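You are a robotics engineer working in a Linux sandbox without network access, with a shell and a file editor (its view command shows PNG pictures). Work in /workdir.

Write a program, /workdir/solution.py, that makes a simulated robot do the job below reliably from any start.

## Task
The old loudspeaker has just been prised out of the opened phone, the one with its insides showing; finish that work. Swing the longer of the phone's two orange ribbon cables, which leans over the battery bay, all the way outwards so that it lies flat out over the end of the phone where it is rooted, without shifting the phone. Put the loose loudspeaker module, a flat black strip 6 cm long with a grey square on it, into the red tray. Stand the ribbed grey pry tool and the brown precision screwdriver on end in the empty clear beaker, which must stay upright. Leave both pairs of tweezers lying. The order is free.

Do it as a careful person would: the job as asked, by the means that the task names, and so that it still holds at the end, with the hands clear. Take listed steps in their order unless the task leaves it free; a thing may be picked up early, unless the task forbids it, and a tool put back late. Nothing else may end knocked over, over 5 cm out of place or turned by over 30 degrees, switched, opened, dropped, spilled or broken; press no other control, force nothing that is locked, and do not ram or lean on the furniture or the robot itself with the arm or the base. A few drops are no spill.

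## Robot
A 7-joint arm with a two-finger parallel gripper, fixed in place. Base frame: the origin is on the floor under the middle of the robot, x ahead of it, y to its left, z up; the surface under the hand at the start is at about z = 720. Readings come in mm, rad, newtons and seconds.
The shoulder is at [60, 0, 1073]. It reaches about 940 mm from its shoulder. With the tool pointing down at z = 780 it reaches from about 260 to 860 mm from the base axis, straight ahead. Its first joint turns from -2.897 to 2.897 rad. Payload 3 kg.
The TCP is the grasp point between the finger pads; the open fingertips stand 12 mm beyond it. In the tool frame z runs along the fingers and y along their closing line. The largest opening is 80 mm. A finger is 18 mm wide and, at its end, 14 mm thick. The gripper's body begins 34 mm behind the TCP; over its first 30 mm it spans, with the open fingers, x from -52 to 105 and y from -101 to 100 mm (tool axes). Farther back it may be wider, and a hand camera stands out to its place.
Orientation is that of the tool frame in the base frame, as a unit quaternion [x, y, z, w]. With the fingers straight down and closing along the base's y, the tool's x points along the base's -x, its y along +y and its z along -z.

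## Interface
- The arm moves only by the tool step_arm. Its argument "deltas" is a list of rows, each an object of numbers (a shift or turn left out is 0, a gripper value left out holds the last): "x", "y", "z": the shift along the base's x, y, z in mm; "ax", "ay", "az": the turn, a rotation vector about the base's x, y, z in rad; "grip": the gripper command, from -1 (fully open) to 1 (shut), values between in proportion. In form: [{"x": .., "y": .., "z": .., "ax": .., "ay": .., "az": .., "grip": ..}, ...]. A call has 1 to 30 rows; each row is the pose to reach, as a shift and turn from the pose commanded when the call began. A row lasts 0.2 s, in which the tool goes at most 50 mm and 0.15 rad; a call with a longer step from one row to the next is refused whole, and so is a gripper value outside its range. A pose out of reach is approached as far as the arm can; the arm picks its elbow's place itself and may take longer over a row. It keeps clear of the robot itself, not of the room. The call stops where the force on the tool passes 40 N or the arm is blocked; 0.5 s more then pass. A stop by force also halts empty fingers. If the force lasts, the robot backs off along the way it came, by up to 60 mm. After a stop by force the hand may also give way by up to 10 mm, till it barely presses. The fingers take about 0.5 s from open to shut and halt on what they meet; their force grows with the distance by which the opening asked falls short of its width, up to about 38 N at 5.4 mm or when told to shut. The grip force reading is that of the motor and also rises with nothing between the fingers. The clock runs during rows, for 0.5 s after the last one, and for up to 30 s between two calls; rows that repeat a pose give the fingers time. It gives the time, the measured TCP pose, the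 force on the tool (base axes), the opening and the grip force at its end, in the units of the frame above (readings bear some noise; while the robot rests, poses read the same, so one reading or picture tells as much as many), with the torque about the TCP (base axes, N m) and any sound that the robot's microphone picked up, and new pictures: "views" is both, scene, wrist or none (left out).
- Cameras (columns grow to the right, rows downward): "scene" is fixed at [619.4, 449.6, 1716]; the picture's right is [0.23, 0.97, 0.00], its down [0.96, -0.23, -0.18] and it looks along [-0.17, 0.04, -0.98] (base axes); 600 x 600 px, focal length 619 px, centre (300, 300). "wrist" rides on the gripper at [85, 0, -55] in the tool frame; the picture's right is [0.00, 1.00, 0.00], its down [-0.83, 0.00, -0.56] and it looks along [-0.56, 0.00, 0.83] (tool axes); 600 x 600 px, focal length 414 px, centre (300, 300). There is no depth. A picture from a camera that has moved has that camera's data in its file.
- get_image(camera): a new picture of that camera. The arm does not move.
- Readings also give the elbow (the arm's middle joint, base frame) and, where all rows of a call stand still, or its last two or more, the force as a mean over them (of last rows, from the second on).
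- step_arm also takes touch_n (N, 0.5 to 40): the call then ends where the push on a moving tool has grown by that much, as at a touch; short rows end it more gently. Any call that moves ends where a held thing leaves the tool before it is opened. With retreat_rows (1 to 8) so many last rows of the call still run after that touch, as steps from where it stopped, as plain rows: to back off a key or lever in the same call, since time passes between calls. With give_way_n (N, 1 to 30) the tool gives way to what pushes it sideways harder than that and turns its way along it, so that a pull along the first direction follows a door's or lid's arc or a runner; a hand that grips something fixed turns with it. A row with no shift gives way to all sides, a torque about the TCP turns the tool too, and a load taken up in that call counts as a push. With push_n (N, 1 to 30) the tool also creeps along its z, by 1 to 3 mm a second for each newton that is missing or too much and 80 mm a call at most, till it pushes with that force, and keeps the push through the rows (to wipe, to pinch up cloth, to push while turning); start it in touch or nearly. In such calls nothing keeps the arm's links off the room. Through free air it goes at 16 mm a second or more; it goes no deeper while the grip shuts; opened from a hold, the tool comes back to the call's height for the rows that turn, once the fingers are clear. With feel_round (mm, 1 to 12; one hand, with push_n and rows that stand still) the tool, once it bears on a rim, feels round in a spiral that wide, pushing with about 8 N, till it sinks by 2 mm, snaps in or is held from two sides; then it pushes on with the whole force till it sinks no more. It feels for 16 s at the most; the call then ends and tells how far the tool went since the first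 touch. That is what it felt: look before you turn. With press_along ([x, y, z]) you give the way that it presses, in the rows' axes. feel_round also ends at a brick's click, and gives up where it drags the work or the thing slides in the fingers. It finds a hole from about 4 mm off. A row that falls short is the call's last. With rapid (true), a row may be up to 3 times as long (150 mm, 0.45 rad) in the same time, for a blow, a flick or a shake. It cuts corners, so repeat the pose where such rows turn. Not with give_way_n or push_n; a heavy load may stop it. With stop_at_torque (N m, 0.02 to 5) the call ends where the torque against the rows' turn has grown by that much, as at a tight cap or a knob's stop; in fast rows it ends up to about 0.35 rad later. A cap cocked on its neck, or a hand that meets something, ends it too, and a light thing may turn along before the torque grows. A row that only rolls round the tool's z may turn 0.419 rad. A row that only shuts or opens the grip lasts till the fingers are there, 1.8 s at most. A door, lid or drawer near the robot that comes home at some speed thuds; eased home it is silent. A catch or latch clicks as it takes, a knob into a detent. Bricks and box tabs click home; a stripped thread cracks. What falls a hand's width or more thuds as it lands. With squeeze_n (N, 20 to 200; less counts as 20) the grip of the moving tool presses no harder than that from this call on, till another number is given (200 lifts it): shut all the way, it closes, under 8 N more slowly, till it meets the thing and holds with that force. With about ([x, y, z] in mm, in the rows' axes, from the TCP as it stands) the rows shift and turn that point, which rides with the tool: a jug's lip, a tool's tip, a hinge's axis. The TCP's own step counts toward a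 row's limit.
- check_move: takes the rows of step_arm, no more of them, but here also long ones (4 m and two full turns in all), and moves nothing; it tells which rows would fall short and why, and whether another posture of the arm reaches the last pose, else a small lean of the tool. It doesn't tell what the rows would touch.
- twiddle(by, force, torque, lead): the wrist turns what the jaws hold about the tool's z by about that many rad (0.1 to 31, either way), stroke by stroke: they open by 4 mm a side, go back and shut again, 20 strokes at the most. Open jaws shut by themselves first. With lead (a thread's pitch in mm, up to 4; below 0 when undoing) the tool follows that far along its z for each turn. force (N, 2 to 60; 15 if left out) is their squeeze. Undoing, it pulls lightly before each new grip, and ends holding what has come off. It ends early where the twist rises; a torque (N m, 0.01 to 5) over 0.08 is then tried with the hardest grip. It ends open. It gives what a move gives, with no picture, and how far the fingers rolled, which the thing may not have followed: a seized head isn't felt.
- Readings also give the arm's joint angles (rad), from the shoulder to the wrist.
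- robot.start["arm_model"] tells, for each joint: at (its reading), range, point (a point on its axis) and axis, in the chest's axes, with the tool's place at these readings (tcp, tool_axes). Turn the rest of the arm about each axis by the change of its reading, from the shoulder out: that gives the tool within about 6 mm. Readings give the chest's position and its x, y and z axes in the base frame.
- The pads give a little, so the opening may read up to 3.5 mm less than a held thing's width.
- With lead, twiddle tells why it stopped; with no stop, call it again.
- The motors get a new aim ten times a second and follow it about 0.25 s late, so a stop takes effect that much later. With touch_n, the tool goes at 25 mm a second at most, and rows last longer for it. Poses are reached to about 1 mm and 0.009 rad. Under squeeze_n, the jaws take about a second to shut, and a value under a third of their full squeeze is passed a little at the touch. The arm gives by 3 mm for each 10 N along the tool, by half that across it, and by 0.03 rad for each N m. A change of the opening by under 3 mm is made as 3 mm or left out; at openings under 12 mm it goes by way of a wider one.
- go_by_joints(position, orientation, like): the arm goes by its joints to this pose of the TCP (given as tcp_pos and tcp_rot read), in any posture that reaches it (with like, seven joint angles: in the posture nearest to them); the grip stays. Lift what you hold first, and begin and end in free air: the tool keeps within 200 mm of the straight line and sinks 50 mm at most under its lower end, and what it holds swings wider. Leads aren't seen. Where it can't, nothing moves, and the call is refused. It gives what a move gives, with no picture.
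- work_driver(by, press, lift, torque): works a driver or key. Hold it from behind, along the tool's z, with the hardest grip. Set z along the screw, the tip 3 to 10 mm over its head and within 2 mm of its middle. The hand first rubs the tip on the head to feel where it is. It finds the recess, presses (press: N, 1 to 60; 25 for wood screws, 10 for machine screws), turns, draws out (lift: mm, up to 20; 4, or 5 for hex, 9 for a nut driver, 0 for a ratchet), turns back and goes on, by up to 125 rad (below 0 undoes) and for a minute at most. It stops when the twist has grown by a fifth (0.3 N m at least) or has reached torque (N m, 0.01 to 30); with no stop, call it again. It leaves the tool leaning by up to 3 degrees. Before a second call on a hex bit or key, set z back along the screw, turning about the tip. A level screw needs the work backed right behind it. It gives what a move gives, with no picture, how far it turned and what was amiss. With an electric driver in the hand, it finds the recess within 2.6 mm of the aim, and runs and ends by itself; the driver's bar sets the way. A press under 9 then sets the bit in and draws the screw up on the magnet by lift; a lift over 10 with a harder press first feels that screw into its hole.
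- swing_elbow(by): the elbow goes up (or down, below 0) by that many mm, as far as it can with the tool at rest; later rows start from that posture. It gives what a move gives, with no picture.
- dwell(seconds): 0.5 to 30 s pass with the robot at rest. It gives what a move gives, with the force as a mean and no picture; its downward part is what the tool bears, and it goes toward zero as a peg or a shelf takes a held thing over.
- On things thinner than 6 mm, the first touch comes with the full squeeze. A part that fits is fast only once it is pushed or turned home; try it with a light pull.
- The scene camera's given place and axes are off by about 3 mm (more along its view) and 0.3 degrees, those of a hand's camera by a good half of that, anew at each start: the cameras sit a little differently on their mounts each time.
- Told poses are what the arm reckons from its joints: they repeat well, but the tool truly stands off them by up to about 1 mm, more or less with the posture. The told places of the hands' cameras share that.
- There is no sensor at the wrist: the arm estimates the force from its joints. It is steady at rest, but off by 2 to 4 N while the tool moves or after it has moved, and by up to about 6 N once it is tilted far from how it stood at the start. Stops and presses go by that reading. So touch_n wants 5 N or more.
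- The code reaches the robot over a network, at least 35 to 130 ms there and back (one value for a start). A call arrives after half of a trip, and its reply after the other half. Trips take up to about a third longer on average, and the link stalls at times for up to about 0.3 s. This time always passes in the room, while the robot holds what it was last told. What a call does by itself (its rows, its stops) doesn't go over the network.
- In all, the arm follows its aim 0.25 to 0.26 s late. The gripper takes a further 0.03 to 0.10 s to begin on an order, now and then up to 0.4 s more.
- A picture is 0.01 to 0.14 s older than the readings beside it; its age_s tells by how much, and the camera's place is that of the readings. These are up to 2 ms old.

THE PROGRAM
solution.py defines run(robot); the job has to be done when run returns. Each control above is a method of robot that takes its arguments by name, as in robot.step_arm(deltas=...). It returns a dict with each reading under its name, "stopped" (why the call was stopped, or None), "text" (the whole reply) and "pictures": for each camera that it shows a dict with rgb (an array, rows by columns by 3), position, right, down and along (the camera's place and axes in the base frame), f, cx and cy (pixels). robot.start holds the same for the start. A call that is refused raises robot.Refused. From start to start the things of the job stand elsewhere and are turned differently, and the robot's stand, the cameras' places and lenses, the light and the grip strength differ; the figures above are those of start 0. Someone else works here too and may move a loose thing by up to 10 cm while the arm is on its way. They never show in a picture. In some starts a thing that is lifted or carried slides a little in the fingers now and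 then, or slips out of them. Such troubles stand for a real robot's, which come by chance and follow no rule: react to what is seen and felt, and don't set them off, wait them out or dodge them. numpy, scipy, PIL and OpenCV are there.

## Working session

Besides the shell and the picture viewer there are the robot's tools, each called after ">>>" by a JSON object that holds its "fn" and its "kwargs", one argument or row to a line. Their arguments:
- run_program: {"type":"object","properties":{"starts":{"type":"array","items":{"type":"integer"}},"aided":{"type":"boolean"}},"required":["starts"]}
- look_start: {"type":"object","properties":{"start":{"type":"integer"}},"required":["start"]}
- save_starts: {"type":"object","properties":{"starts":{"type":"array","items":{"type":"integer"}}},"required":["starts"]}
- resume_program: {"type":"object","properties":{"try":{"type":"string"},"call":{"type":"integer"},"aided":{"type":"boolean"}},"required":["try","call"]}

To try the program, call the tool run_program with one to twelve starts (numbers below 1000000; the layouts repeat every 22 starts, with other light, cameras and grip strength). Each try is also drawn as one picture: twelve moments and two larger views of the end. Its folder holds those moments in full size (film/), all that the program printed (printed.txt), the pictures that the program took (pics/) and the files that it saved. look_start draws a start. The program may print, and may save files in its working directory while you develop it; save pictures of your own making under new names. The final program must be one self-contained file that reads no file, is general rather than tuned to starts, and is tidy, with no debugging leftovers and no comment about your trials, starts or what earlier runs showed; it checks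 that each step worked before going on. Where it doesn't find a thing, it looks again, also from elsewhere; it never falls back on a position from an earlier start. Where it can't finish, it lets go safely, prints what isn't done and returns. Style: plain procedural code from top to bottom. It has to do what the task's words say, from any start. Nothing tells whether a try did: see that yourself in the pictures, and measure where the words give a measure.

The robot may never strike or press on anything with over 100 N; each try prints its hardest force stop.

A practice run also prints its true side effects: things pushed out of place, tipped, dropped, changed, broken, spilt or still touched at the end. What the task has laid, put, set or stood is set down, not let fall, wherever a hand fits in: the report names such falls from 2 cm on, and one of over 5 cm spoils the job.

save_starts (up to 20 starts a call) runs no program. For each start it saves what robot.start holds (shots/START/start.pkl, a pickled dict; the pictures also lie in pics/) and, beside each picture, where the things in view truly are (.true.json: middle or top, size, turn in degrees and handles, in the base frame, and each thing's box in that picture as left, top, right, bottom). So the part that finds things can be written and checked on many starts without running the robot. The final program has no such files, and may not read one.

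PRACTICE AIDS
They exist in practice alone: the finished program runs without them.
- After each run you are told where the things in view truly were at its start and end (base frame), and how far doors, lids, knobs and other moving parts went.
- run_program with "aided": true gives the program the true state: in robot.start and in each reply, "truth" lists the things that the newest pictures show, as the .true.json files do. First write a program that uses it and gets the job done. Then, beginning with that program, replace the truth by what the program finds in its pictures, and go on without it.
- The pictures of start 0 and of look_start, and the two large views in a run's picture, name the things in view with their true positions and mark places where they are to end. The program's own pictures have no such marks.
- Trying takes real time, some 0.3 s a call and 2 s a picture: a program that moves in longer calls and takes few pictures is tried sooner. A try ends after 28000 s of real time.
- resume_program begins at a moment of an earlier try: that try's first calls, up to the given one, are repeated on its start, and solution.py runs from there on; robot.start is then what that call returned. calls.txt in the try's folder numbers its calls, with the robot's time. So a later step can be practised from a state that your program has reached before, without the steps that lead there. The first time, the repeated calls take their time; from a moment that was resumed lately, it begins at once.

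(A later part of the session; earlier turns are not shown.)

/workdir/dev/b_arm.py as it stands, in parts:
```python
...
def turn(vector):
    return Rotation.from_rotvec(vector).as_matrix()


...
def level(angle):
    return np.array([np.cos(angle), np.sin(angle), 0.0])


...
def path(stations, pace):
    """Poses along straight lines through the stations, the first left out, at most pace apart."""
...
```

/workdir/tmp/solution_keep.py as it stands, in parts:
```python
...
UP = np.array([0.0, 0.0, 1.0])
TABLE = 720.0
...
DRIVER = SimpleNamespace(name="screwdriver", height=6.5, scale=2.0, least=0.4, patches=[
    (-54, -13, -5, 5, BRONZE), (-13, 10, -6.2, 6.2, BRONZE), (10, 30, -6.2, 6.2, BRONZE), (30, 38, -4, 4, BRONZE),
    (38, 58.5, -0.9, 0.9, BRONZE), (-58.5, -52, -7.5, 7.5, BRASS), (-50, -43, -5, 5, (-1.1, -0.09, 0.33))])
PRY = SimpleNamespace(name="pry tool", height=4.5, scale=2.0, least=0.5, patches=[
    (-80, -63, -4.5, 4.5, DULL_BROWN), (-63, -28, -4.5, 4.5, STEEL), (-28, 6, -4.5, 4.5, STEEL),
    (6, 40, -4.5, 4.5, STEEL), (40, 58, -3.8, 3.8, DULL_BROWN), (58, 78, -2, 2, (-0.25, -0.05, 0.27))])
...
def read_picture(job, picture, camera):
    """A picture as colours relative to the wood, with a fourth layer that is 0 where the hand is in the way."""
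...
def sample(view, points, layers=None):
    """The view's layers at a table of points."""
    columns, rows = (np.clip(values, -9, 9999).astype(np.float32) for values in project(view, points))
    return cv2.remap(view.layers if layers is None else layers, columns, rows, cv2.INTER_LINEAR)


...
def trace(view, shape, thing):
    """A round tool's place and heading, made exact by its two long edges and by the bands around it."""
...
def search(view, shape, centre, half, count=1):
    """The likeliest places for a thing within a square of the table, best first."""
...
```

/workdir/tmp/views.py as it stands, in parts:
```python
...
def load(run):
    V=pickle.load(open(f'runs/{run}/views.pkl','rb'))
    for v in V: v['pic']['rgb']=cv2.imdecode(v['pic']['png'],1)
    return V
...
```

```bash
cd /workdir && cat tmp/sum.sh; cat tmp/views.py; cat tmp/walls.py; ls runs | tail -30; ls runs/015_start24
```

```text
#!/bin/bash
# sum.sh RUN : troubles and key numbers per start
cd /workdir/runs
for d in $(ls -d $1_start* | sort -V); do
  echo "== $d t=$(tail -1 $d/log.txt | awk '{print $1}') $(grep -c go_by $d/log.txt)gj low[$(grep ' lower' $d/log.txt | awk '{printf "%s ", $3}')] stand[$(grep ' standing' $d/log.txt | sed -E 's/.*standing (.).* v[0-9]+ ([0-9.]+).*/\1\2/' | tr '\n' ' ')] ceil[$(grep "  ceiling" $d/log.txt | awk '{printf "%s ", $3}')] walls[$(grep "  walls" $d/log.txt | awk '{printf "%s ", $4}')] cab[$(grep '  cable' $d/log.txt | awk '{printf "%s/%s ", $3,$5}')] $(grep -h -E 'All done|Not done' $d/printed.txt)"
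  grep -E "  ! |STOP|Error|DROP" $d/log.txt | grep -v "! check_\|! lower\|! confirm" | sed -E "s/stopped in row [0-9]+: //; s/; the commanded pose is now the measured one//" | cut -c1-130
done
import sys,pickle,cv2,numpy as np
def load(run):
    V=pickle.load(open(f'runs/{run}/views.pkl','rb'))
    for v in V: v['pic']['rgb']=cv2.imdecode(v['pic']['png'],1)
    return V
if __name__=='__main__':
    ims=[]
    for a in sys.argv[1:]:
        run,ids=a.split(':'); V=load(run)
        for i in ids.split(','):
            im=V[int(i)]['pic']['rgb'][...,::-1].copy(); cv2.putText(im,f'{run} v{i}',(5,18),0,0.55,(255,0,255),2); ims.append(im)
    n=min(3,len(ims))
    while len(ims)%n: ims.append(ims[0]*0)
    cv2.imwrite('tmp/a.png',np.vstack([np.hstack(ims[i:i+n]) for i in range(0,len(ims),n)]))
import sys,glob,numpy as np
sys.path.insert(0,'tmp'); sys.path.insert(0,'.')
from views import load
src=''.join(open(f'dev/{n}.py').read() for n in 'a_head b_arm c_see d_find e_plan f_steps'.split())
exec(src)
def beaker_walls(view, places, gap=1.2):
    heights = np.arange(12, BEAKER_HEIGHT - 2, 2.0)
    radii = np.interp(heights, (0, BEAKER_HEIGHT), (BEAKER_FOOT, BEAKER_RADIUS))
    towards = view.position - places
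    facing = np.arctan2(towards[:, 1:2], towards[:, :1])
    spread = np.arccos(np.minimum(BEAKER_RADIUS / np.hypot(towards[:, :1], towards[:, 1:2]), 1))
    smooth = blur(view.layers, 1.5)
    scores = []
    for angle in (facing - spread, facing + spread):
        outward = np.dstack([np.cos(angle), np.sin(angle), 0 * angle])
        inner, outer = (sample(view, places[:, None] + outward * (radii[:, None] + side) + UP * heights[:, None], smooth) for side in (-gap, gap))
        seen = (inner[..., 3] > 0.99) & (outer[..., 3] > 0.99)
        step = np.clip((outer[..., 0] - inner[..., 0]) / 0.06, -1, 1)
        scores.append((step * seen).sum(1) / np.maximum(seen.sum(1), 15))
    return np.minimum(*scores)
if __name__=='__main__':
  for run in sorted(glob.glob(f'runs/{sys.argv[1]}_start*')):
    r=run.split('/')[1]; V=load(r); out=[]
    ids=[i-1 for i,v in enumerate(V) if len(v['load']) and v['camera']=='scene'][1::2]
    for i in ids:
        v=V[i]; job=SimpleNamespace(**v); view=read_picture(job,v['pic'],'wrist')
        b=[t for t in (v['truth']+V[i+1]['truth']+V[i-3]['truth']) if t['name']=='clear water beaker'][0]
        c=np.array([*b['centre'][:2],TABLE])
        g=grid(c,8,0.5).reshape(-1,3); s=beaker_walls(view,g)
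        neg=[beaker_walls(view,g+35*level(a)).max() for a in np.arange(0,6.2,0.785)]
        out.append('%.2f %s neg %.2f'%(s.max(),(g[s.argmax()]-c)[:2],max(neg)))
    print(r,' | '.join(out))
010_start3
010_start4
010_start5
010_start6
010_start7
010_start8
011_start10
011_start11
011_start12
011_start13
011_start14
011_start15
011_start16
011_start17
011_start18
011_start9
012_start12
012_start19
012_start20
012_start21
012_start5
012_start9
013_start12
014_start12
015_start22
015_start23
015_start24
015_start25
015_start26
015_start28
calls.txt
film
film.png
log.txt
pics
printed.txt
solution.py
views.pkl
```

```bash
cd /workdir && cat runs/015_start24/log.txt | cut -c1-220; tail -30 runs/015_start24/printed.txt
```

```text
    3   search red tray v0 scene 0.99 [805.2 192.7] 85 err [  3.5 -12.5]
    3   search beaker v0 scene 0.91 [631.6 479.9] 0 err [11.4  1.1]
   13   search beaker v1 wrist 0.81 [644.3 481.7] 0 err [-1.3 -0.7]
   13   search opened phone v0 scene 0.67 [396.9 383.9] 268 
   13 survey done cpu 11
   20   search opened phone v2 wrist 0.79 [396.3 382.7] 268 
   20   plan 0.1 [ 72.   99.   26.9 -16.8   8.5] z [ -2 -64 -76] roll -0.00 [428.3 438.9 762.6] {'opening': 0.0, 'hand': [0.7, 0.0, 0.0, 0.0]}
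   31   confirm opened phone v3 0.77 [1.2 0.1] 0.001 
   48 swing_cable done cpu 14
   54     truth wide orange flat cable ([426.0, 316.0, 727.0], None, None, 0.3) None
   54   search opened phone v4 wrist 0.80 [399.7 382.1] 269 
   54   cable -2.0 v4 0.3
   54 check_cable done cpu 16
   61   search red tray v5 scene 0.99 [817.6 194.8] 264 err [-0.3  0.4]
   61   search beaker v5 scene 0.90 [644.5 481.6] 0 err [-1.5 -0.6]
   61   search opened phone v5 scene 0.81 [396.9 384.5] 268 
   61 survey done cpu 25
   75   search red tray v6 wrist 0.99 [819.9 194. ] 265 err [-0.9 -2. ]
   75   search loudspeaker v5 scene 0.83 0.34 0.33 [537.7 400.5] -0 err [-0.7 -0.5]
   81   search loudspeaker v7 wrist 0.90 [538.2 399.2] 0 err [-1.2  0.8]
   81   plan 0.0 [14.2 99.  60.  60.  30.1] z [   0    0 -100] roll -0.00 [538.2 399.2 732. ] {'opening': 35.0, 'final': 1.0}
   94   confirm loudspeaker v8 0.74 [-1.6  1.2] 0.004 err [ 0.4 -0.4]
  100   lower 0.5 touch [-1.6, -1.3, 2.7]
  102   grip 0.0 -> 19.8 34.1
  103   plan 0.0 [99.   8.5 99.  99.  99. ] z [   0    0 -100] roll -0.00 [819.9 194.3 735.6] {'opening': 33.0}
  120   lower 1.2 touch [-1.6, 1.8, 1.2]
  122   grip 32.8 -> 32.7 0.0
  124 stow_speaker done cpu 30
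  128     truth old loudspeaker module ([821.0, 194.0, 726.0], -96.0, 0, None) [724.0, 727.0]
  128   search red tray v9 wrist 0.97 [818.5 195.7] 264 err [ 0.7 -0.4]
  128   search loudspeaker v9 wrist 0.92 [822.2 193.2] 355 err [-1.3  0.6]
  128 check_speaker done cpu 31
  134   search red tray v10 scene 0.98 [817.6 194.7] 264 err [-0.3  0.3]
  134   search beaker v10 scene 0.91 [644.3 481.7] 0 err [-1.3 -0.7]
  134   search opened phone v10 scene 0.82 [397.  384.5] 268 
  134 survey done cpu 39
  134   search screwdriver v10 scene 0.61 0.27 0.27 [440.  539.6] 145 err [-1.7 -2.9]
  152   search screwdriver v11 wrist 0.59 [440.8 537.3] 144 err [ 0.5 -4.3]
  152   plan 5.3 [ 62.3  99.    8.5 -23.    2.2] z [ 14  19 -97] roll -0.23 [460.8 523.5 737. ] {'opening': 17.5, 'final': 0.0}
  163   confirm screwdriver v12 0.58 [ 0.3 -0.2] -0.003 err [ 0.4 -0.6]
  169   lower 0.6 touch [-1.4, 1.8, 2.6]
  171   grip 0.0 -> 8.4 33.5
  172   plan 0.8 [99.  99.  99.  99.  13.7] z [ 23   3 -97] roll -0.23 [309.3 486.9 737.9] {'opening': 24.0}
  172   ceiling 35 [ 62. 212.  43. -23.  26.] (-23) [ 69. 224.  53. -16.  61.] (-16)
  183   lower -0.5 touch [-2.6, 0.3, 0.8]
  186   DROP at [308.9 487.2 738.6] 8.4
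  186   grip 21.4 -> 21.6 0.0
  192     truth precision screwdriver ([308.0, 517.0, 726.0], -83.0, 1, None) [719.0, 734.0]
  192   search screwdriver v13 wrist 0.64 [308.6 511.3] 97 err [ 0.8 -0.1]
  192   plan 0.1 [99.  99.  99.  99.  13.7] z [ -9  70 -71] roll 0.00 [314.6 471.1 734.9] {'opening': 23.0, 'final': 1.0}
  209   confirm screwdriver v14 0.63 [ 1.5 -0.2] -0.002 err [-1.2  1.1]
  215   lower 0.4 touch [-2.1, -2.1, 1.8]
  217   grip 0.0 -> 9.0 34.6
  217   confirm screwdriver v15 0.38 [-5.9 -1.2] 0.001 err [4.6 1.3]
  219   plan 9.9 [ 9.5 99.  37.7  5.  99. ] z [ 56 -32 -76] roll 0.00 [639.5 483.  842.1] {'drop': 24.0, 'opening': 20.0}
  233     truth precision screwdriver ([644.0, 481.0, 841.0], -33.0, 87, None) [786.0, 896.0]
  233   walls v16 0.95
  237   lower 0.7 free [-3.3, 1.0, -0.4]
  237   ! stand_tool the screwdriver does not go down into the beaker
  255   lower 0.0 touch [-0.8, -1.2, 2.2]
  257   grip 22.0 -> 21.9 0.1
  258 put_back done cpu 53
  264     truth precision screwdriver ([310.0, 517.0, 726.0], -84.0, 2, None) [719.0, 734.0]
  264   search beaker v17 wrist 0.84 [643.4 482.3] 0 err [-0.4 -1.3]
  264   standing screwdriver v17 0.18 [14.7 29.9] [-25.9  22.4]
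  275   standing screwdriver v18 0.20 [ 5.1 30. ] [15.5 29.7]
  280   standing screwdriver v19 0.17 [-30.  -14.9] [-33.2  -1.1]
  286   standing screwdriver v20 0.48 [-10.1  30. ] [-17.5  28.3]
  286 check_tool done cpu 58
  290   search red tray v21 scene 0.98 [817.7 194.6] 264 err [-0.4  0.3]
  290   search beaker v21 scene 0.92 [644.2 481.5] 0 err [-1.2 -0.5]
  290   search opened phone v21 scene 0.83 [396.9 384.4] 268 
  290 survey done cpu 65
  290   search pry tool v21 scene 0.62 0.37 0.37 [400.7 586.5] 531 err [-0.6  1.4]
  304   search pry tool v22 wrist 0.78 [400.9 585.4] 171 err [-0.2  0.4]
  304   plan 4.6 [ 99.   99.    6.2 -12.7   1.5] z [ -7  15 -99] roll 0.14 [405.6 583.1 735.7] {'opening': 16.5, 'final': 0.0}
  315   confirm pry tool v23 0.50 [-1.4 -0. ] -0.012 err [0.7 0.5]
  321   lower 0.5 touch [-1.9, -0.4, 3.0]
  323   grip 0.0 -> 7.5 33.9
  327   plan 1.0 [11.2 60.  74.8 73.2 13.8] z [  6  15 -99] roll 0.14 [509.1 414.8 736.3] {'opening': 23.0}
  327   ceiling 175 [ 11. 151.   7. -37.  26.] (-8) [ 21. 165.  13. -24.  61.] (1)
  332   DROP at [478.6 498.1 912. ] 0.0
  332   ! stand_tool it slipped out of the fingers
  333   grip 22.0 -> 21.9 0.1
  334 free_hand done cpu 74
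  337     truth ribbed pry tool ([477.0, 546.0, 725.0], 154.0, 90, None) [720.0, 730.0]
  337   search beaker v24 wrist 0.82 [643.4 482.2] 0 err [-0.4 -1.2]
  337   standing pry tool v24 0.11 [-9.3 29.6] [48.3 -1.9]
  348   standing pry tool v25 0.18 [-29.9  -4.5] [-23.3  33.3]
  353   standing pry tool v26 0.13 [14.3 -9.6] [-39.4  18.6]
  359   standing pry tool v27 0.13 [ 4.5 29.7] [-34.4   6.2]
  359   ! check_tool the pry tool does not stand in the beaker
  363   search red tray v28 scene 0.98 [817.7 194.5] 264 err [-0.5  0.2]
  363   search beaker v28 scene 0.92 [644.1 481.6] 0 err [-1.1 -0.6]
  363   search opened phone v28 scene 0.83 [396.9 384.4] 268 
  363 survey done cpu 86
  363   search pry tool v28 scene 0.51 0.51 0.51 [386.2 562.9] 505 err [-84.3 -37.6]
  378   search pry tool v29 wrist 0.50 [385.3 561.5] 506 err [-84.8 -38. ]
  378   plan 3.3 [99.  99.  12.5  5.  13.5] z [   0    0 -100] roll 0.00 [383.7 562.6 732. ] {'opening': 22.0, 'final': 0.0}
  391   confirm pry tool v30 0.44 [ 0.5 -0.2] -0.005 err [-77.1 -38.2]
  398   lower 0.6 touch [-1.1, -0.6, 1.5]
  400   grip 0.0 -> 9.6 34.2
  402   plan 0.9 [22.1 79.  78.  47.5 10.2] z [   0    0 -100] roll -0.00 [492.2 416.6 732.8] {'opening': 23.0}
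  402   ceiling 175 [ 22. 155.  21.  -8.  26.] (5) [ 22. 165.  57.  -9.  61.] (5)
  418   lower 0.0 touch [-1.8, -2.2, -0.1]
  420   grip 22.6 -> 22.5 0.0
  424   search pry tool v31 wrist 0.44 [489.6 420.4] 117 err [117.8 -45.4]
  424   search pry tool v28 scene 0.51 0.51 0.51 [386.2 562.9] 505 err [-84.3 -37.6]
  431   search pry tool v32 wrist 0.51 [497.3 406.1] 296 err [-134.5   43.7]
  434   search pry tool v33 wrist 0.44 [490.1 420.5] 477 err [117.8 -45. ]
  436   search pry tool v34 wrist 0.51 [497.4 405.8] 296 err [-134.8   43.7]
  440   search pry tool v35 wrist 0.43 [490.2 419.6] 117 err [118.9 -44.9]
  442   search pry tool v36 wrist 0.47 [478.8 545.7] 514 err [1.7 0.5]
  444   search pry tool v37 wrist 0.53 [478.6 544.7] 514 err [ 2.  -0.4]
  444   ! cheapest there is no room for the hand
  444   ! stand_tool there is no room for the hand
  449   grip 28.5 -> 28.5 0.1
  450 free_hand done cpu 107
  452   search beaker v38 wrist 0.93 [645.4 478.8] 0 err [-2.4  2.2]
  452   standing pry tool v38 0.13 [14.2 24.8] [-46.6  11.5]
  456   standing pry tool v39 0.17 [-29.8   0.4] [-11.5  28.5]
  462   standing pry tool v40 0.12 [-30.  10.] [-31.7  11.6]
  468   standing pry tool v41 0.12 [-30.   -4.8] [-33.5  12.5]
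  468   ! check_tool the pry tool does not stand in the beaker
  472   search red tray v42 scene 0.98 [817.7 194.6] 264 err [-0.4  0.2]
  472   search beaker v42 scene 0.91 [644.3 481.7] 0 err [-1.3 -0.7]
  472   search opened phone v42 scene 0.83 [396.9 384.4] 268 
  472 survey done cpu 120
  472   search pry tool v42 scene 0.49 0.49 0.45 [498.  537.4] 334 err [-22.7  -1.5]
  487   search pry tool v43 wrist 0.55 [477.4 546.2] 514 err [0.3 0.4]
  487   plan 13.5 [ 24.4  99.   -3.5 -50.3   8.7] z [  6  13 -99] roll -0.14 [488.  537.2 735. ] {'opening': 16.5, 'final': 0.0}
  504   confirm pry tool v44 0.44 [ 0.  -1.5] 0.000 err [-0.2 -0.1]
  510   lower 4.0 touch [-1.3, -1.3, 1.7]
  512   grip 0.0 -> 6.9 34.0
  514   plan 1.0 [14.9 35.9 81.3 79.1  6.2] z [ 14   5 -99] roll -0.15 [554.4 367.3 739.4] {'opening': 23.0}
  514   ceiling 175 [ -1. 102.  25. -52.  26.] (-52) [ 20. 124.  33. -25.  61.] (-25)
  520   DROP at [548.8 388.  914.9] 0.0
  520   ! stand_tool it slipped out of the fingers
  521   grip 22.0 -> 21.9 0.1
  522 free_hand done cpu 129
  525     truth ribbed pry tool ([510.0, 424.0, 724.0], 122.0, 150, None) [718.0, 731.0]
  525   search beaker v45 wrist 0.92 [645.6 479.9] 0 err [-2.6  1.1]
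  525   standing pry tool v45 0.11 [ 9.6 20.1] [-19.6  26. ]
  528   standing pry tool v46 0.11 [-25.1  10. ] [-34.2  11.6]
  534   standing pry tool v47 0.13 [-30.   14.9] [-31.7   9. ]
  540   standing pry tool v48 0.13 [ 4.5 29.7] [-33.1   8.3]
  540   ! check_tool the pry tool does not stand in the beaker
  544   search red tray v49 scene 0.98 [818.1 194.6] 85 err [0.4 0.1]
  544   search beaker v49 scene 0.91 [644.3 481.7] 0 err [-1.3 -0.7]
  544   search opened phone v49 scene 0.83 [396.9 384.4] 268 
  544 survey done cpu 141
  544   search pry tool v49 scene 0.66 0.66 0.42 [509.2 426.3] 482 err [-2.4  0.6]
  557   search pry tool v50 wrist 0.74 [509.8 424.3] 122 err [-0.4 -0. ]
  557   plan 6.4 [10.4 59.8 99.  99.  -4.2] z [-34  55 -77] roll -0.00 [534.8 384.1 735. ] {'opening': 22.0, 'final': 1.0}
  569   confirm pry tool v51 0.75 [ 0.4 -0.5] 0.002 err [-1.3  0.7]
  575   lower 3.1 touch [-0.4, -0.5, 2.7]
  577   grip 0.0 -> 7.8 33.7
  577   confirm pry tool v52 0.50 [ 0.1 -0.3] 0.010 err [-1.3  1.1]
  581   plan 0.2 [12.8 99.  47.1  5.  99. ] z [ 57 -33 -76] roll 0.01 [647.6 478.3 850.8] {'drop': 0.0, 'opening': 20.0}
  591     truth ribbed pry tool ([652.0, 474.0, 846.0], 151.0, 98, None) [766.0, 926.0]
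  591   walls v53 0.92
  596   lower 1.3 touch [-3.3, 1.2, 0.6]
  597   grip 20.0 -> 19.8 0.2
  599 stand_tool done cpu 150
  603     truth ribbed pry tool ([660.0, 468.0, 801.0], 148.0, 105, None) [722.0, 879.0]
  603   search beaker v54 wrist 0.83 [642.3 481.7] 0 err [ 0.7 -0.7]
  603   standing pry tool v54 0.75 [ 0.4 -0.3] [ 31.3 -22.1]
  603 check_tool done cpu 151
  613   search opened phone v55 wrist 0.79 [399.4 382.4] 269 
  613   cable -2.0 v55 0.3
  613 check_cable done cpu 152
  616   search red tray v56 wrist 0.98 [820.5 195. ] 265 err [ 0.3 -2.4]
  616   search loudspeaker v56 wrist 0.93 [823.1 193.2] 355 err [-2.1  0.6]
  616 check_speaker done cpu 152
  620   search beaker v57 wrist 0.87 [645.6 481.4] 0 err [-2.6 -0.4]
  620   standing screwdriver v57 0.31 [  5.2 -10.1] [ 26.  -23.8]
  624   standing screwdriver v58 0.46 [-9.9 -5.3] [  2.5 -35.2]
  624 check_tool done cpu 154
  626   search beaker v59 wrist 0.52 [642.9 480.2] 0 err [0.1 0.8]
  626   standing pry tool v59 0.23 [0.4 4.4] [ 29.6 -39. ]
  630   standing pry tool v60 0.58 [ 0.5 -0.3] [ 42.5 -21.8]
  630 check_tool done cpu 156
stand_tool: the screwdriver does not go down into the beaker
stand_tool: it slipped out of the fingers
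check_tool: the pry tool does not stand in the beaker
stand_tool: there is no room for the hand
check_tool: the pry tool does not stand in the beaker
stand_tool: it slipped out of the fingers
check_tool: the pry tool does not stand in the beaker
All done.
```

```bash
cd /workdir && python3 tmp/views.py 015_start24:22,28,29,37,43,20
```

```text
(no output)
```

View /workdir/tmp/a.png

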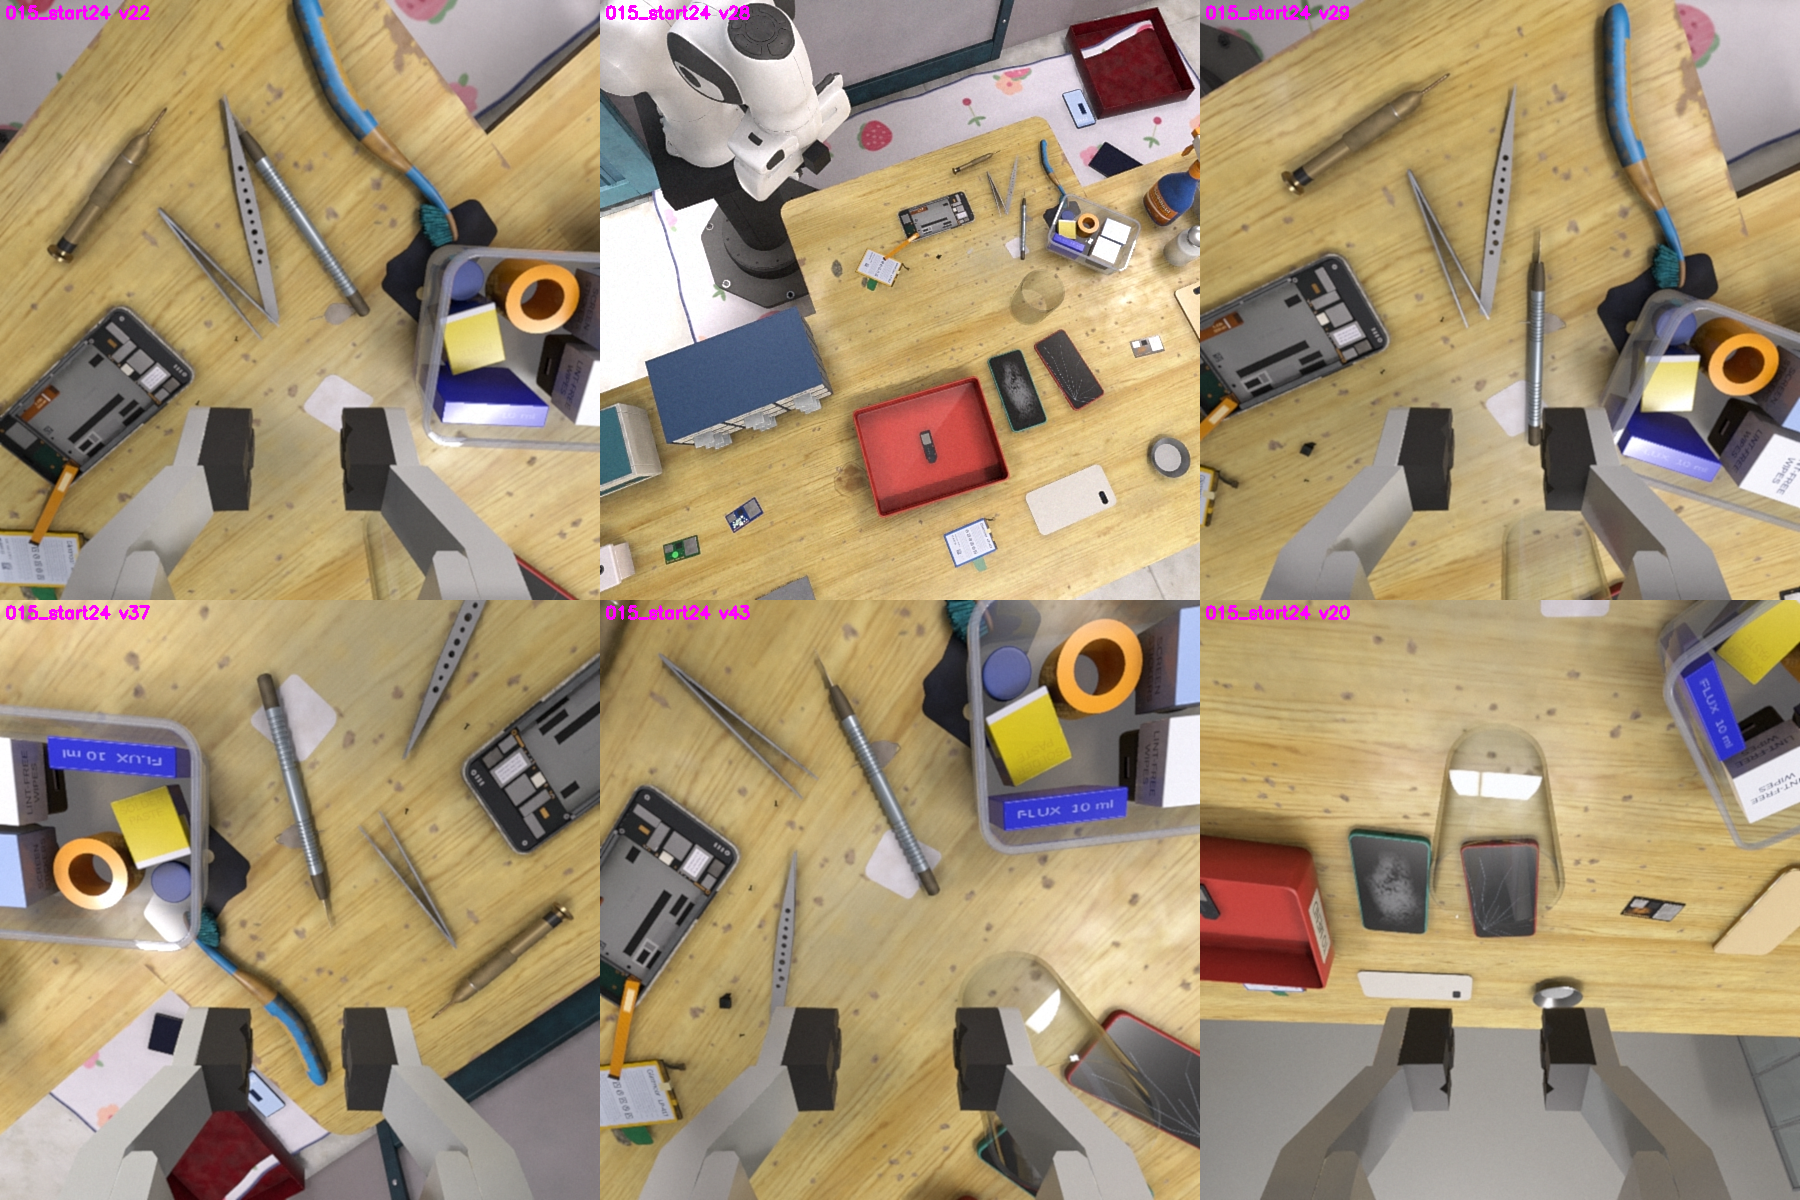

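```bash
cd /workdir && grep -v "search\|survey\|standing\|walls" runs/015_start25/log.txt | cut -c1-170 | head -150; cat runs/015_start25/printed.txt | tail -20
```

```text
   18   plan 2.0 [60.3  9.5 57.7 -3.5  7.5] z [ 15 -55 -82] roll -0.20 [423.6 588.5 763.2] {'opening': 0.0, 'hand': [0.58, -0.2, 0.0, 0.0]}
   29   confirm opened phone v3 0.76 [-0.4  1.2] -0.010 
   45 swing_cable done cpu 12
   51     truth wide orange flat cable ([426.0, 466.0, 727.0], None, None, 1.7) None
   51   cable -2.5 v4 1.7
   51 check_cable done cpu 13
   74   plan 0.7 [11.3  9.1 60.  60.   6.7] z [   0    0 -100] roll 0.00 [511.  550.5 732. ] {'opening': 35.0, 'final': 1.0}
   90   confirm loudspeaker v8 0.62 [ 1.6 -0.9] -0.002 err [0.4 0.6]
   96   lower 0.0 touch [-0.8, -1.7, 1.4]
   98   grip 0.0 -> 19.9 30.0
  100   plan 0.2 [99.   8.7 10.6  2.5 99. ] z [   0    0 -100] roll 0.00 [653.8 316.2 735.1] {'opening': 33.0}
  108   DROP at [654.  315.6 907.4] 0.0
  108   ! stow_speaker it slipped out of the fingers
  109   grip 22.0 -> 22.1 0.0
  111 free_hand done cpu 25
  111   ! check_speaker the loudspeaker has not been set down
  114     truth old loudspeaker module ([648.0, 368.0, 726.0], -12.0, 0, None) [724.0, 727.0]
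  131   plan 4.7 [79.4  3.5 74.7 60.  39.5] z [-15 -31 -94] roll 0.00 [640.3 347.9 737.3] {'opening': 41.25, 'final': 1.0}
  141   confirm loudspeaker v12 0.75 [-0.5 -1.5] -0.005 err [-0.4 -1.3]
  148   lower 1.0 touch [-1.5, -1.1, 1.7]
  150   grip 0.0 -> 19.9 30.5
  151   plan 0.0 [99.  10.8 57.8 35.  99. ] z [-19 -29 -94] roll -0.00 [647.8 319.  738.3] {'opening': 33.0}
  165   lower 0.3 touch [-1.5, 0.5, 0.8]
  167   grip 32.9 -> 33.0 0.0
  168 stow_speaker done cpu 38
  172     truth old loudspeaker module ([661.0, 339.0, 726.0], -34.0, 0, None) [724.0, 727.0]
  172     truth red job tray ([660.0, 337.0, 745.0], -94.0, 0, None) [720.0, 770.0]
  172 check_speaker done cpu 39
  195   plan 5.4 [ 45.8  99.    7.2 -28.5   1.6] z [ 14  19 -97] roll -0.23 [456.8 674.9 737. ] {'opening': 17.5, 'final': 0.0}
  205   confirm screwdriver v16 0.62 [-0.  -0.2] -0.003 err [-2.5 -1.2]
  212   lower 0.7 touch [0.1, -1.4, 2.3]
  214   grip 0.0 -> 8.4 30.5
  216   plan 1.0 [99.  95.1 94.1 92.2  7.9] z [ 21   9 -97] roll -0.23 [311.  518.2 737.9] {'opening': 24.0}
  216   ceiling 35 [ 45. 119.  41. -29.  26.] (-29) [ 54. 140.  49. -18.  61.] (-18)
  226   lower 0.0 touch [0.0, -1.1, 1.0]
  228   grip 21.4 -> 21.4 0.0
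  234     truth precision screwdriver ([303.0, 544.0, 726.0], -67.0, 5, None) [719.0, 734.0]
  234   plan 0.3 [99.  98.5 97.1 95.2  1.5] z [-28  65 -71] roll 0.00 [316.5 506.6 734.9] {'opening': 23.0, 'final': 1.0}
  250   confirm screwdriver v18 0.68 [-1.8 -1.3] -0.000 err [-0.6 -1. ]
  257   lower -0.2 touch [-1.6, -1.1, -1.5]
  259   grip 0.0 -> 8.6 30.7
  259   confirm screwdriver v19 0.44 [0.1 0.5] -0.003 err [-0.3 -0.6]
  261   plan 8.6 [ 6.7 99.  68.7 37.4 99. ] z [ 50 -29 -81] roll 0.00 [625.5 587.4 836.9] {'drop': 17.0, 'opening': 20.0}
  270   DROP at [554.1 608.6 984.9] 0.0
  270   ! stand_tool it slipped out of the fingers
  271   grip 22.0 -> 22.1 0.0
  273 free_hand done cpu 60
  275     truth precision screwdriver ([502.0, 623.0, 726.0], -28.0, 14, None) [718.0, 735.0]
  297   ! check_tool the screwdriver does not stand in the beaker
  316   plan 4.5 [13.1 63.3  7.6 -2.5 22. ] z [ 34  -8 -94] roll 0.09 [537.1 601.6 736.5] {'opening': 18.3, 'final': 0.0}
  326   confirm screwdriver v26 0.42 [-1.7 -0.5] -0.001 err [ 0.8 -1.1]
  333   lower 0.2 touch [-0.3, -2.4, 2.8]
  335   grip 0.0 -> 8.6 30.0
  337   plan 1.1 [99.  99.  99.  99.  13.7] z [ 11 -34 -93] roll 0.10 [312.1 597.7 736.7] {'opening': 24.0}
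  337   ceiling 175 [12. 71. 17. -4. 26.] (-4) [24. 92. 49. -2. 61.] (-2)
  344   DROP at [489.8 605.  917.2] 0.0
  344   ! stand_tool it slipped out of the fingers
  345   grip 22.0 -> 22.1 0.0
  347 free_hand done cpu 77
  351     truth precision screwdriver ([555.0, 513.0, 726.0], 49.0, 49, None) [717.0, 736.0]
  375   ! check_tool the screwdriver does not stand in the beaker
  396   plan 4.3 [12.1  6.6 99.  99.  31.1] z [   7   -6 -100] roll -0.09 [553.3 510.2 734.1] {'opening': 18.3, 'final': 0.0}
  408   confirm screwdriver v33 0.35 [-0.3  0.8] -0.055 err [-2.8 -2.2]
  414   lower -0.1 touch [-1.4, -1.1, 1.5]
  416   grip 0.0 -> 10.7 30.1
  418   plan 1.1 [99.  23.3 30.  25.   8.7] z [   6   -6 -100] roll -0.09 [328.8 345.6 733.9] {'opening': 24.0}
  418   ceiling 175 [ 1. 20. 44. 25. 26.] (108) [ 1. 33. 74. 25. 61.] (108)
  436   lower 0.3 touch [-1.3, 0.4, 2.3]
  438   grip 23.7 -> 23.7 0.0
  444     truth precision screwdriver ([330.0, 347.0, 726.0], 46.0, 54, None) [717.0, 736.0]
  444   plan 0.2 [99.  33.  77.5 77.5  9.1] z [-45 -45 -77] roll -0.00 [361.9 377.7 735. ] {'opening': 23.0, 'final': 1.0}
  453   confirm screwdriver v35 0.63 [-0.3 -1.4] 0.009 err [-1.5  0.3]
  460   lower 0.2 touch [-1.7, -0.9, 0.8]
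  462   grip 0.0 -> 8.6 30.1
  462   confirm screwdriver v36 0.49 [-3.2 -1.8] 0.004 err [1.7 0.7]
  464   plan 9.8 [10.2 70.1 99.  62.7 99. ] z [ 50  50 -70] roll 0.00 [620.9 584.1 844.4] {'drop': 24.0, 'opening': 20.0}
  476     truth precision screwdriver ([624.0, 588.0, 845.0], 43.0, 88, None) [791.0, 900.0]
  481   lower 0.5 free [0.0, -0.9, 0.2]
  481   ! stand_tool the screwdriver does not go down into the beaker
  498   lower 0.0 touch [-2.4, -1.5, 1.1]
  500   grip 21.6 -> 21.6 0.0
  501 put_back done cpu 100
  509     truth precision screwdriver ([329.0, 348.0, 726.0], 45.0, 60, None) [717.0, 736.0]
  533   ! check_tool the screwdriver does not stand in the beaker
  552   plan 2.2 [99.  33.3 77.5 77.5  9.4] z [-46 -45 -77] roll -0.00 [361.5 378.6 735. ] {'opening': 23.0, 'final': 1.0}
  562   confirm screwdriver v44 0.66 [-0.3 -1.4] 0.007 err [-1.2  0.2]
  569   lower 0.2 touch [-1.3, -0.5, 0.3]
  571   grip 0.0 -> 8.8 29.2
  571   confirm screwdriver v45 0.49 [-5.8 -0.8] 0.016 err [4.6 0.9]
  573   plan 10.5 [ 7.9 64.2 99.  99.  99. ] z [-17  64 -75] roll 0.01 [623.5 591.8 842. ] {'drop': 24.0, 'opening': 20.0}
  586     truth precision screwdriver ([623.0, 594.0, 841.0], 103.0, 86, None) [786.0, 896.0]
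  590   lower -0.2 free [-0.9, -0.5, -1.9]
  590   ! stand_tool the screwdriver does not go down into the beaker
  608   lower -0.2 touch [-1.0, -0.5, 0.4]
  610   grip 21.8 -> 21.8 0.0
  611 put_back done cpu 121
  617     truth precision screwdriver ([329.0, 349.0, 726.0], 45.0, 60, None) [717.0, 736.0]
  633   ! check_tool the screwdriver does not stand in the beaker
  650   plan 3.1 [99.  99.  37.2 32.5 37. ] z [   0    0 -100] roll 0.00 [338.8 357.6 732. ] {'opening': 23.0, 'final': 0.0}
  665   confirm screwdriver v53 0.72 [ 2.3 -0.7] 0.001 err [-4.2 -0.1]
  671   lower 0.2 touch [-0.7, -1.1, 1.4]
  673   grip 0.0 -> 10.9 30.1
  675   plan 0.3 [99.  99.  60.  53.  13.7] z [   0    0 -100] roll -0.00 [326.8 359.5 732.2] {'opening': 24.0}
  675   ceiling 35 [223. 107.  31.  18.  27.] (30) [224. 121.  60.  18.  61.] (30)
  693   lower 0.2 touch [-1.7, -0.7, 1.8]
  695   grip 23.9 -> 23.9 0.2
  702   go_by_joints [ 2.7  0.4 -1.8  2.5  0.9  0.9  1.1] [ 0.9 -0.   0.   2.6  0.6  0.6  1.3] [321.7 358.2 943.2] [321.8 359.1 944.1]
  707   plan 0.1 [99.  99.  99.  99.  13.7] z [ 17 -68 -71] roll -0.00 [318.9 390.4 734.9] {'opening': 23.0, 'final': 1.0}
  720   confirm screwdriver v55 0.52 [-1.9 -0.6] 0.006 err [-0.4  1.1]
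  727   lower 0.0 touch [-1.0, -1.8, 2.0]
  729   grip 0.0 -> 8.8 30.2
  729   confirm screwdriver v56 0.37 [-3.  -0.7] 0.013 err [2.6 1.8]
  731   plan 9.2 [ 5.4 71.6 99.  99.  99. ] z [-13  50 -85] roll 0.01 [622.8 593.3 833.5] {'drop': 14.0, 'opening': 20.0}
  745     truth precision screwdriver ([624.0, 590.0, 833.0], 105.0, 84, None) [778.0, 888.0]
  749   lower 0.6 free [-0.2, -0.1, -1.2]
  750   grip 20.0 -> 19.9 0.1
  752 stand_tool done cpu 142
  757     truth precision screwdriver ([622.0, 600.0, 776.0], 102.0, 81, None) [722.0, 830.0]
  757 check_tool done cpu 143
  782   plan 5.0 [ 94.2  99.    5.8 -16.8   0.4] z [ -6  15 -99] roll 0.14 [403.  732.  735.7] {'opening': 16.5, 'final': 0.0}
  803   confirm pry tool v61 0.43 [-3.8 -0.8] -0.007 err [ 0.7 -0.3]
  809   lower 0.2 touch [0.1, -0.9, 0.0]
  811   grip 0.0 -> 7.8 30.2
  815   plan 0.8 [99.  99.  55.8 51.5 12.8] z [ 13  10 -99] roll 0.14 [295.9 698.8 735.9] {'opening': 23.0}
  815   ceiling 175 [ 88. 171. -11. -23.  26.] (-12) [103. 180.  12. -23.  61.] (-5)
  839   lower -0.2 touch [-0.6, -2.4, 2.0]
  841   grip 20.8 -> 21.0 0.2
  847     truth ribbed pry tool ([297.0, 706.0, 724.0], 96.0, 0, None) [720.0, 729.0]
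  847   plan 0.1 [99.  99.  99.  99.   5.3] z [ -7  70 -71] roll -0.00 [300.1 649.5 734.9] {'opening': 22.0, 'final': 1.0}
  857   confirm pry tool v63 0.73 [-0.6 -1.7] 0.001 err [ 1.  -0.9]
  864   lower 0.1 touch [-1.7, -2.1, -0.9]
  866   grip 0.0 -> 8.0 29.8
  866   confirm pry tool v64 0.73 [-0.1  0.4] -0.011 err [ 1.3 -0.3]
  868   plan 1.1 [ 7.8 99.  85.7 38.5 99. ] z [ 56 -33 -76] roll -0.01 [611.8 578.3 857.9] {'drop': 0.0, 'opening': 20.0}
  877   DROP at [506.2 631.7 984.7] 0.0
  877   ! stand_tool it slipped out of the fingers
  878   grip 22.0 -> 22.1 0.2
  880 free_hand done cpu 165
  882     truth ribbed pry tool ([519.0, 636.0, 724.0], -10.0, 0, None) [720.0, 729.0]
  897   ! check_tool the pry tool does not stand in the beaker
  918   plan 5.3 [69.9 99.   6.5 -2.5  9.1] z [ 58   1 -81] roll -0.14 [466.4 642.1 738. ] {'opening': 16.5, 'final': 0.0}
  937   confirm pry tool v71 0.54 [-2.9  0.5] 0.000 err [1.7 1.2]
  944   lower -0.1 touch [-0.2, -2.0, 2.5]
  946   grip 0.0 -> 7.6 30.3
  948   plan 0.7 [16.6 31.2 66.7 66.  12.8] z [ 56 -14 -81] roll -0.14 [528.3 521.6 738.3] {'opening': 23.0}
  948   ceiling 175 [-2. 31. 30. -2. 26.] (-2) [-1. 37. 61. -2. 61.] (-2)
  953   DROP at [510.  562.7 913.1] 0.0
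  953   ! stand_tool it slipped out of the fingers
  954   grip 22.0 -> 22.1 0.1
  956 free_hand done cpu 187
stand_tool: it slipped out of the fingers
check_tool: the screwdriver does not stand in the beaker
stand_tool: the screwdriver does not go down into the beaker
check_tool: the screwdriver does not stand in the beaker
stand_tool: the screwdriver does not go down into the beaker
check_tool: the screwdriver does not stand in the beaker
stand_tool: it slipped out of the fingers
check_tool: the pry tool does not stand in the beaker
stand_tool: it slipped out of the fingers
check_tool: the pry tool does not stand in the beaker
stand_tool: there is no room for the hand
check_tool: the pry tool does not stand in the beaker
stand_tool: there is no room for the hand
check_tool: the pry tool does not stand in the beaker
stand_tool: there is no room for the hand
check_tool: the pry tool does not stand in the beaker
stand_tool: there is no room for the hand
check_tool: the pry tool does not stand in the beaker
check_tool: the pry tool does not stand in the beaker
All done.
```

```bash
cd /workdir && nproc && cat > tmp/lib.py <<'E'
import sys,glob,pickle,numpy as np
sys.path.insert(0,'tmp'); sys.path.insert(0,'.')
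from views import load
np.set_printoptions(precision=2,suppress=True,linewidth=200)
exec(''.join(open(f'dev/{n}.py').read() for n in 'a_head b_arm c_see d_find e_plan f_steps'.split()))
NAMES={"opened phone": "wide orange flat cable", "loudspeaker": "old loudspeaker module", "screwdriver": "precision screwdriver","pry tool": "ribbed pry tool", "beaker": "clear water beaker", "red tray": "red job tray"}
def view_of(v): return read_picture(SimpleNamespace(**v),v['pic'],v['camera'])
def truth(v,shape):
    for t in v['truth'] or []:
        if t['name']==NAMES[shape.name]: return t
def true_thing(v,shape):
    t=truth(v,shape)
    if not t: return None
    h=np.radians(t.get('yaw') or 0)+(np.pi if shape is DRIVER else 0)
    c=np.array([*t['centre'][:2],TABLE])-(5*level(h) if shape is DRIVER else 0)
    return SimpleNamespace(place=c,heading=h,z=t['centre'][2])
def runs(*ps): return [r.split('/')[1] for p in ps for r in sorted(glob.glob(f'runs/{p}_start*')) if glob.glob(r+'/views.pkl')]
E
cat > tmp/cand.py <<'E'
from lib import *
from multiprocessing import Pool
def work(r):
    out=[]
    for i,v in enumerate(load(r)):
        if v['camera']!='wrist' or len(v['load']) or not v['truth']: continue
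        view=view_of(v); h=view.position[2]-TABLE
        if not 215<h<300 or view.along[2]>-0.85: continue
        c=view.position+view.along*h/-view.along[2]
        for shape in (PRY,DRIVER):
            t=true_thing(v,shape)
            for th in search(view,shape,c,160,4):
                if th.score<0.25: continue
                tr=trace(view,shape,th)
                good=t is not None and t.z<735 and np.linalg.norm(tr.place-t.place)<10 and np.cos(tr.heading-t.heading)>0.9
                near=t is not None and np.linalg.norm(tr.place-t.place)<40 and abs(np.cos(tr.heading-t.heading))>0.95
                out.append((r,i,shape.name,tr.place,tr.heading,th.score,good,near))
    return out
if __name__=='__main__':
    with Pool(8) as p: R=sum(p.map(work,runs('010','011','012','015')),[])
    pickle.dump(R,open('tmp/cands.pkl','wb')); print(len(R))
    for n in ('pry tool','screwdriver'):
        for g in (1,0):
            s=np.array([c[5] for c in R if c[2]==n and c[6]==g and (g or not c[7])]); print(n,g,len(s),np.percentile(s,[0,5,25,50,75,95,100]))
E
time OMP_NUM_THREADS=1 python3 tmp/cand.py
```

```text
2
Still running in the background as job /tmp/bash_jobs.1000/35e1b6853fbb (pid 5159).
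```

```bash
cd /workdir && cat /tmp/bash_jobs.1000/35e1b6853fbb/stdout; cat > tmp/cand2.py <<'E'
from lib import *
R=pickle.load(open('tmp/cands.pkl','rb'))
# strips along each candidate, for quick offline tests
S=[];last=None
for c in R:
    r,i,n,place,heading,score,good,near=c
    if last!=r: V=load(r); last=r; cache={}
    if i not in cache: cache={i:view_of(V[i])}
    view=cache[i]; shape=PRY if n=='pry tool' else DRIVER
    u,v=np.meshgrid(np.arange(-95,95.1,0.5),np.arange(-14,14.1,0.5))
    pts=place+np.dstack([u,v,0*u+shape.middle])@turn(UP*heading).T
    S.append((c,sample(view,pts),sample(view,pts,V[i]['pic']['rgb'])))
pickle.dump(S,open('tmp/strips.pkl','wb'))
def sheet(sel,name):
    ims=[]
    for c,l,rgb in sel[:48]:
        im=cv2.resize(rgb[...,::-1],None,fx=1.0,fy=1.0).copy(); cv2.putText(im,'%s %d %.2f'%(c[0].replace('start',''),c[1],c[5]),(2,10),0,0.35,(255,0,255),1); ims.append(im)
    while len(ims)%4: ims.append(ims[0]*0)
    return np.vstack([np.hstack(ims[k:k+4]) for k in range(0,len(ims),4)])
pos=sorted([s for s in S if s[0][2]=='pry tool' and s[0][6]],key=lambda s:s[0][5])
neg=sorted([s for s in S if s[0][2]=='pry tool' and not s[0][6]],key=lambda s:-s[0][5])
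cv2.imwrite('tmp/a.png',np.vstack([sheet(pos[:24]+pos[24::8][:8],''),sheet(neg[:28],'')]))
E
python3 tmp/cand2.py
```

```text
2
1309
pry tool 1 400 [0.33 0.44 0.66 0.73 0.78 0.81 0.87]
pry tool 0 314 [0.25 0.26 0.31 0.43 0.53 0.65 0.69]
screwdriver 1 143 [0.26 0.31 0.5  0.56 0.59 0.66 0.72]
screwdriver 0 403 [0.25 0.26 0.28 0.31 0.35 0.42 0.56]
```

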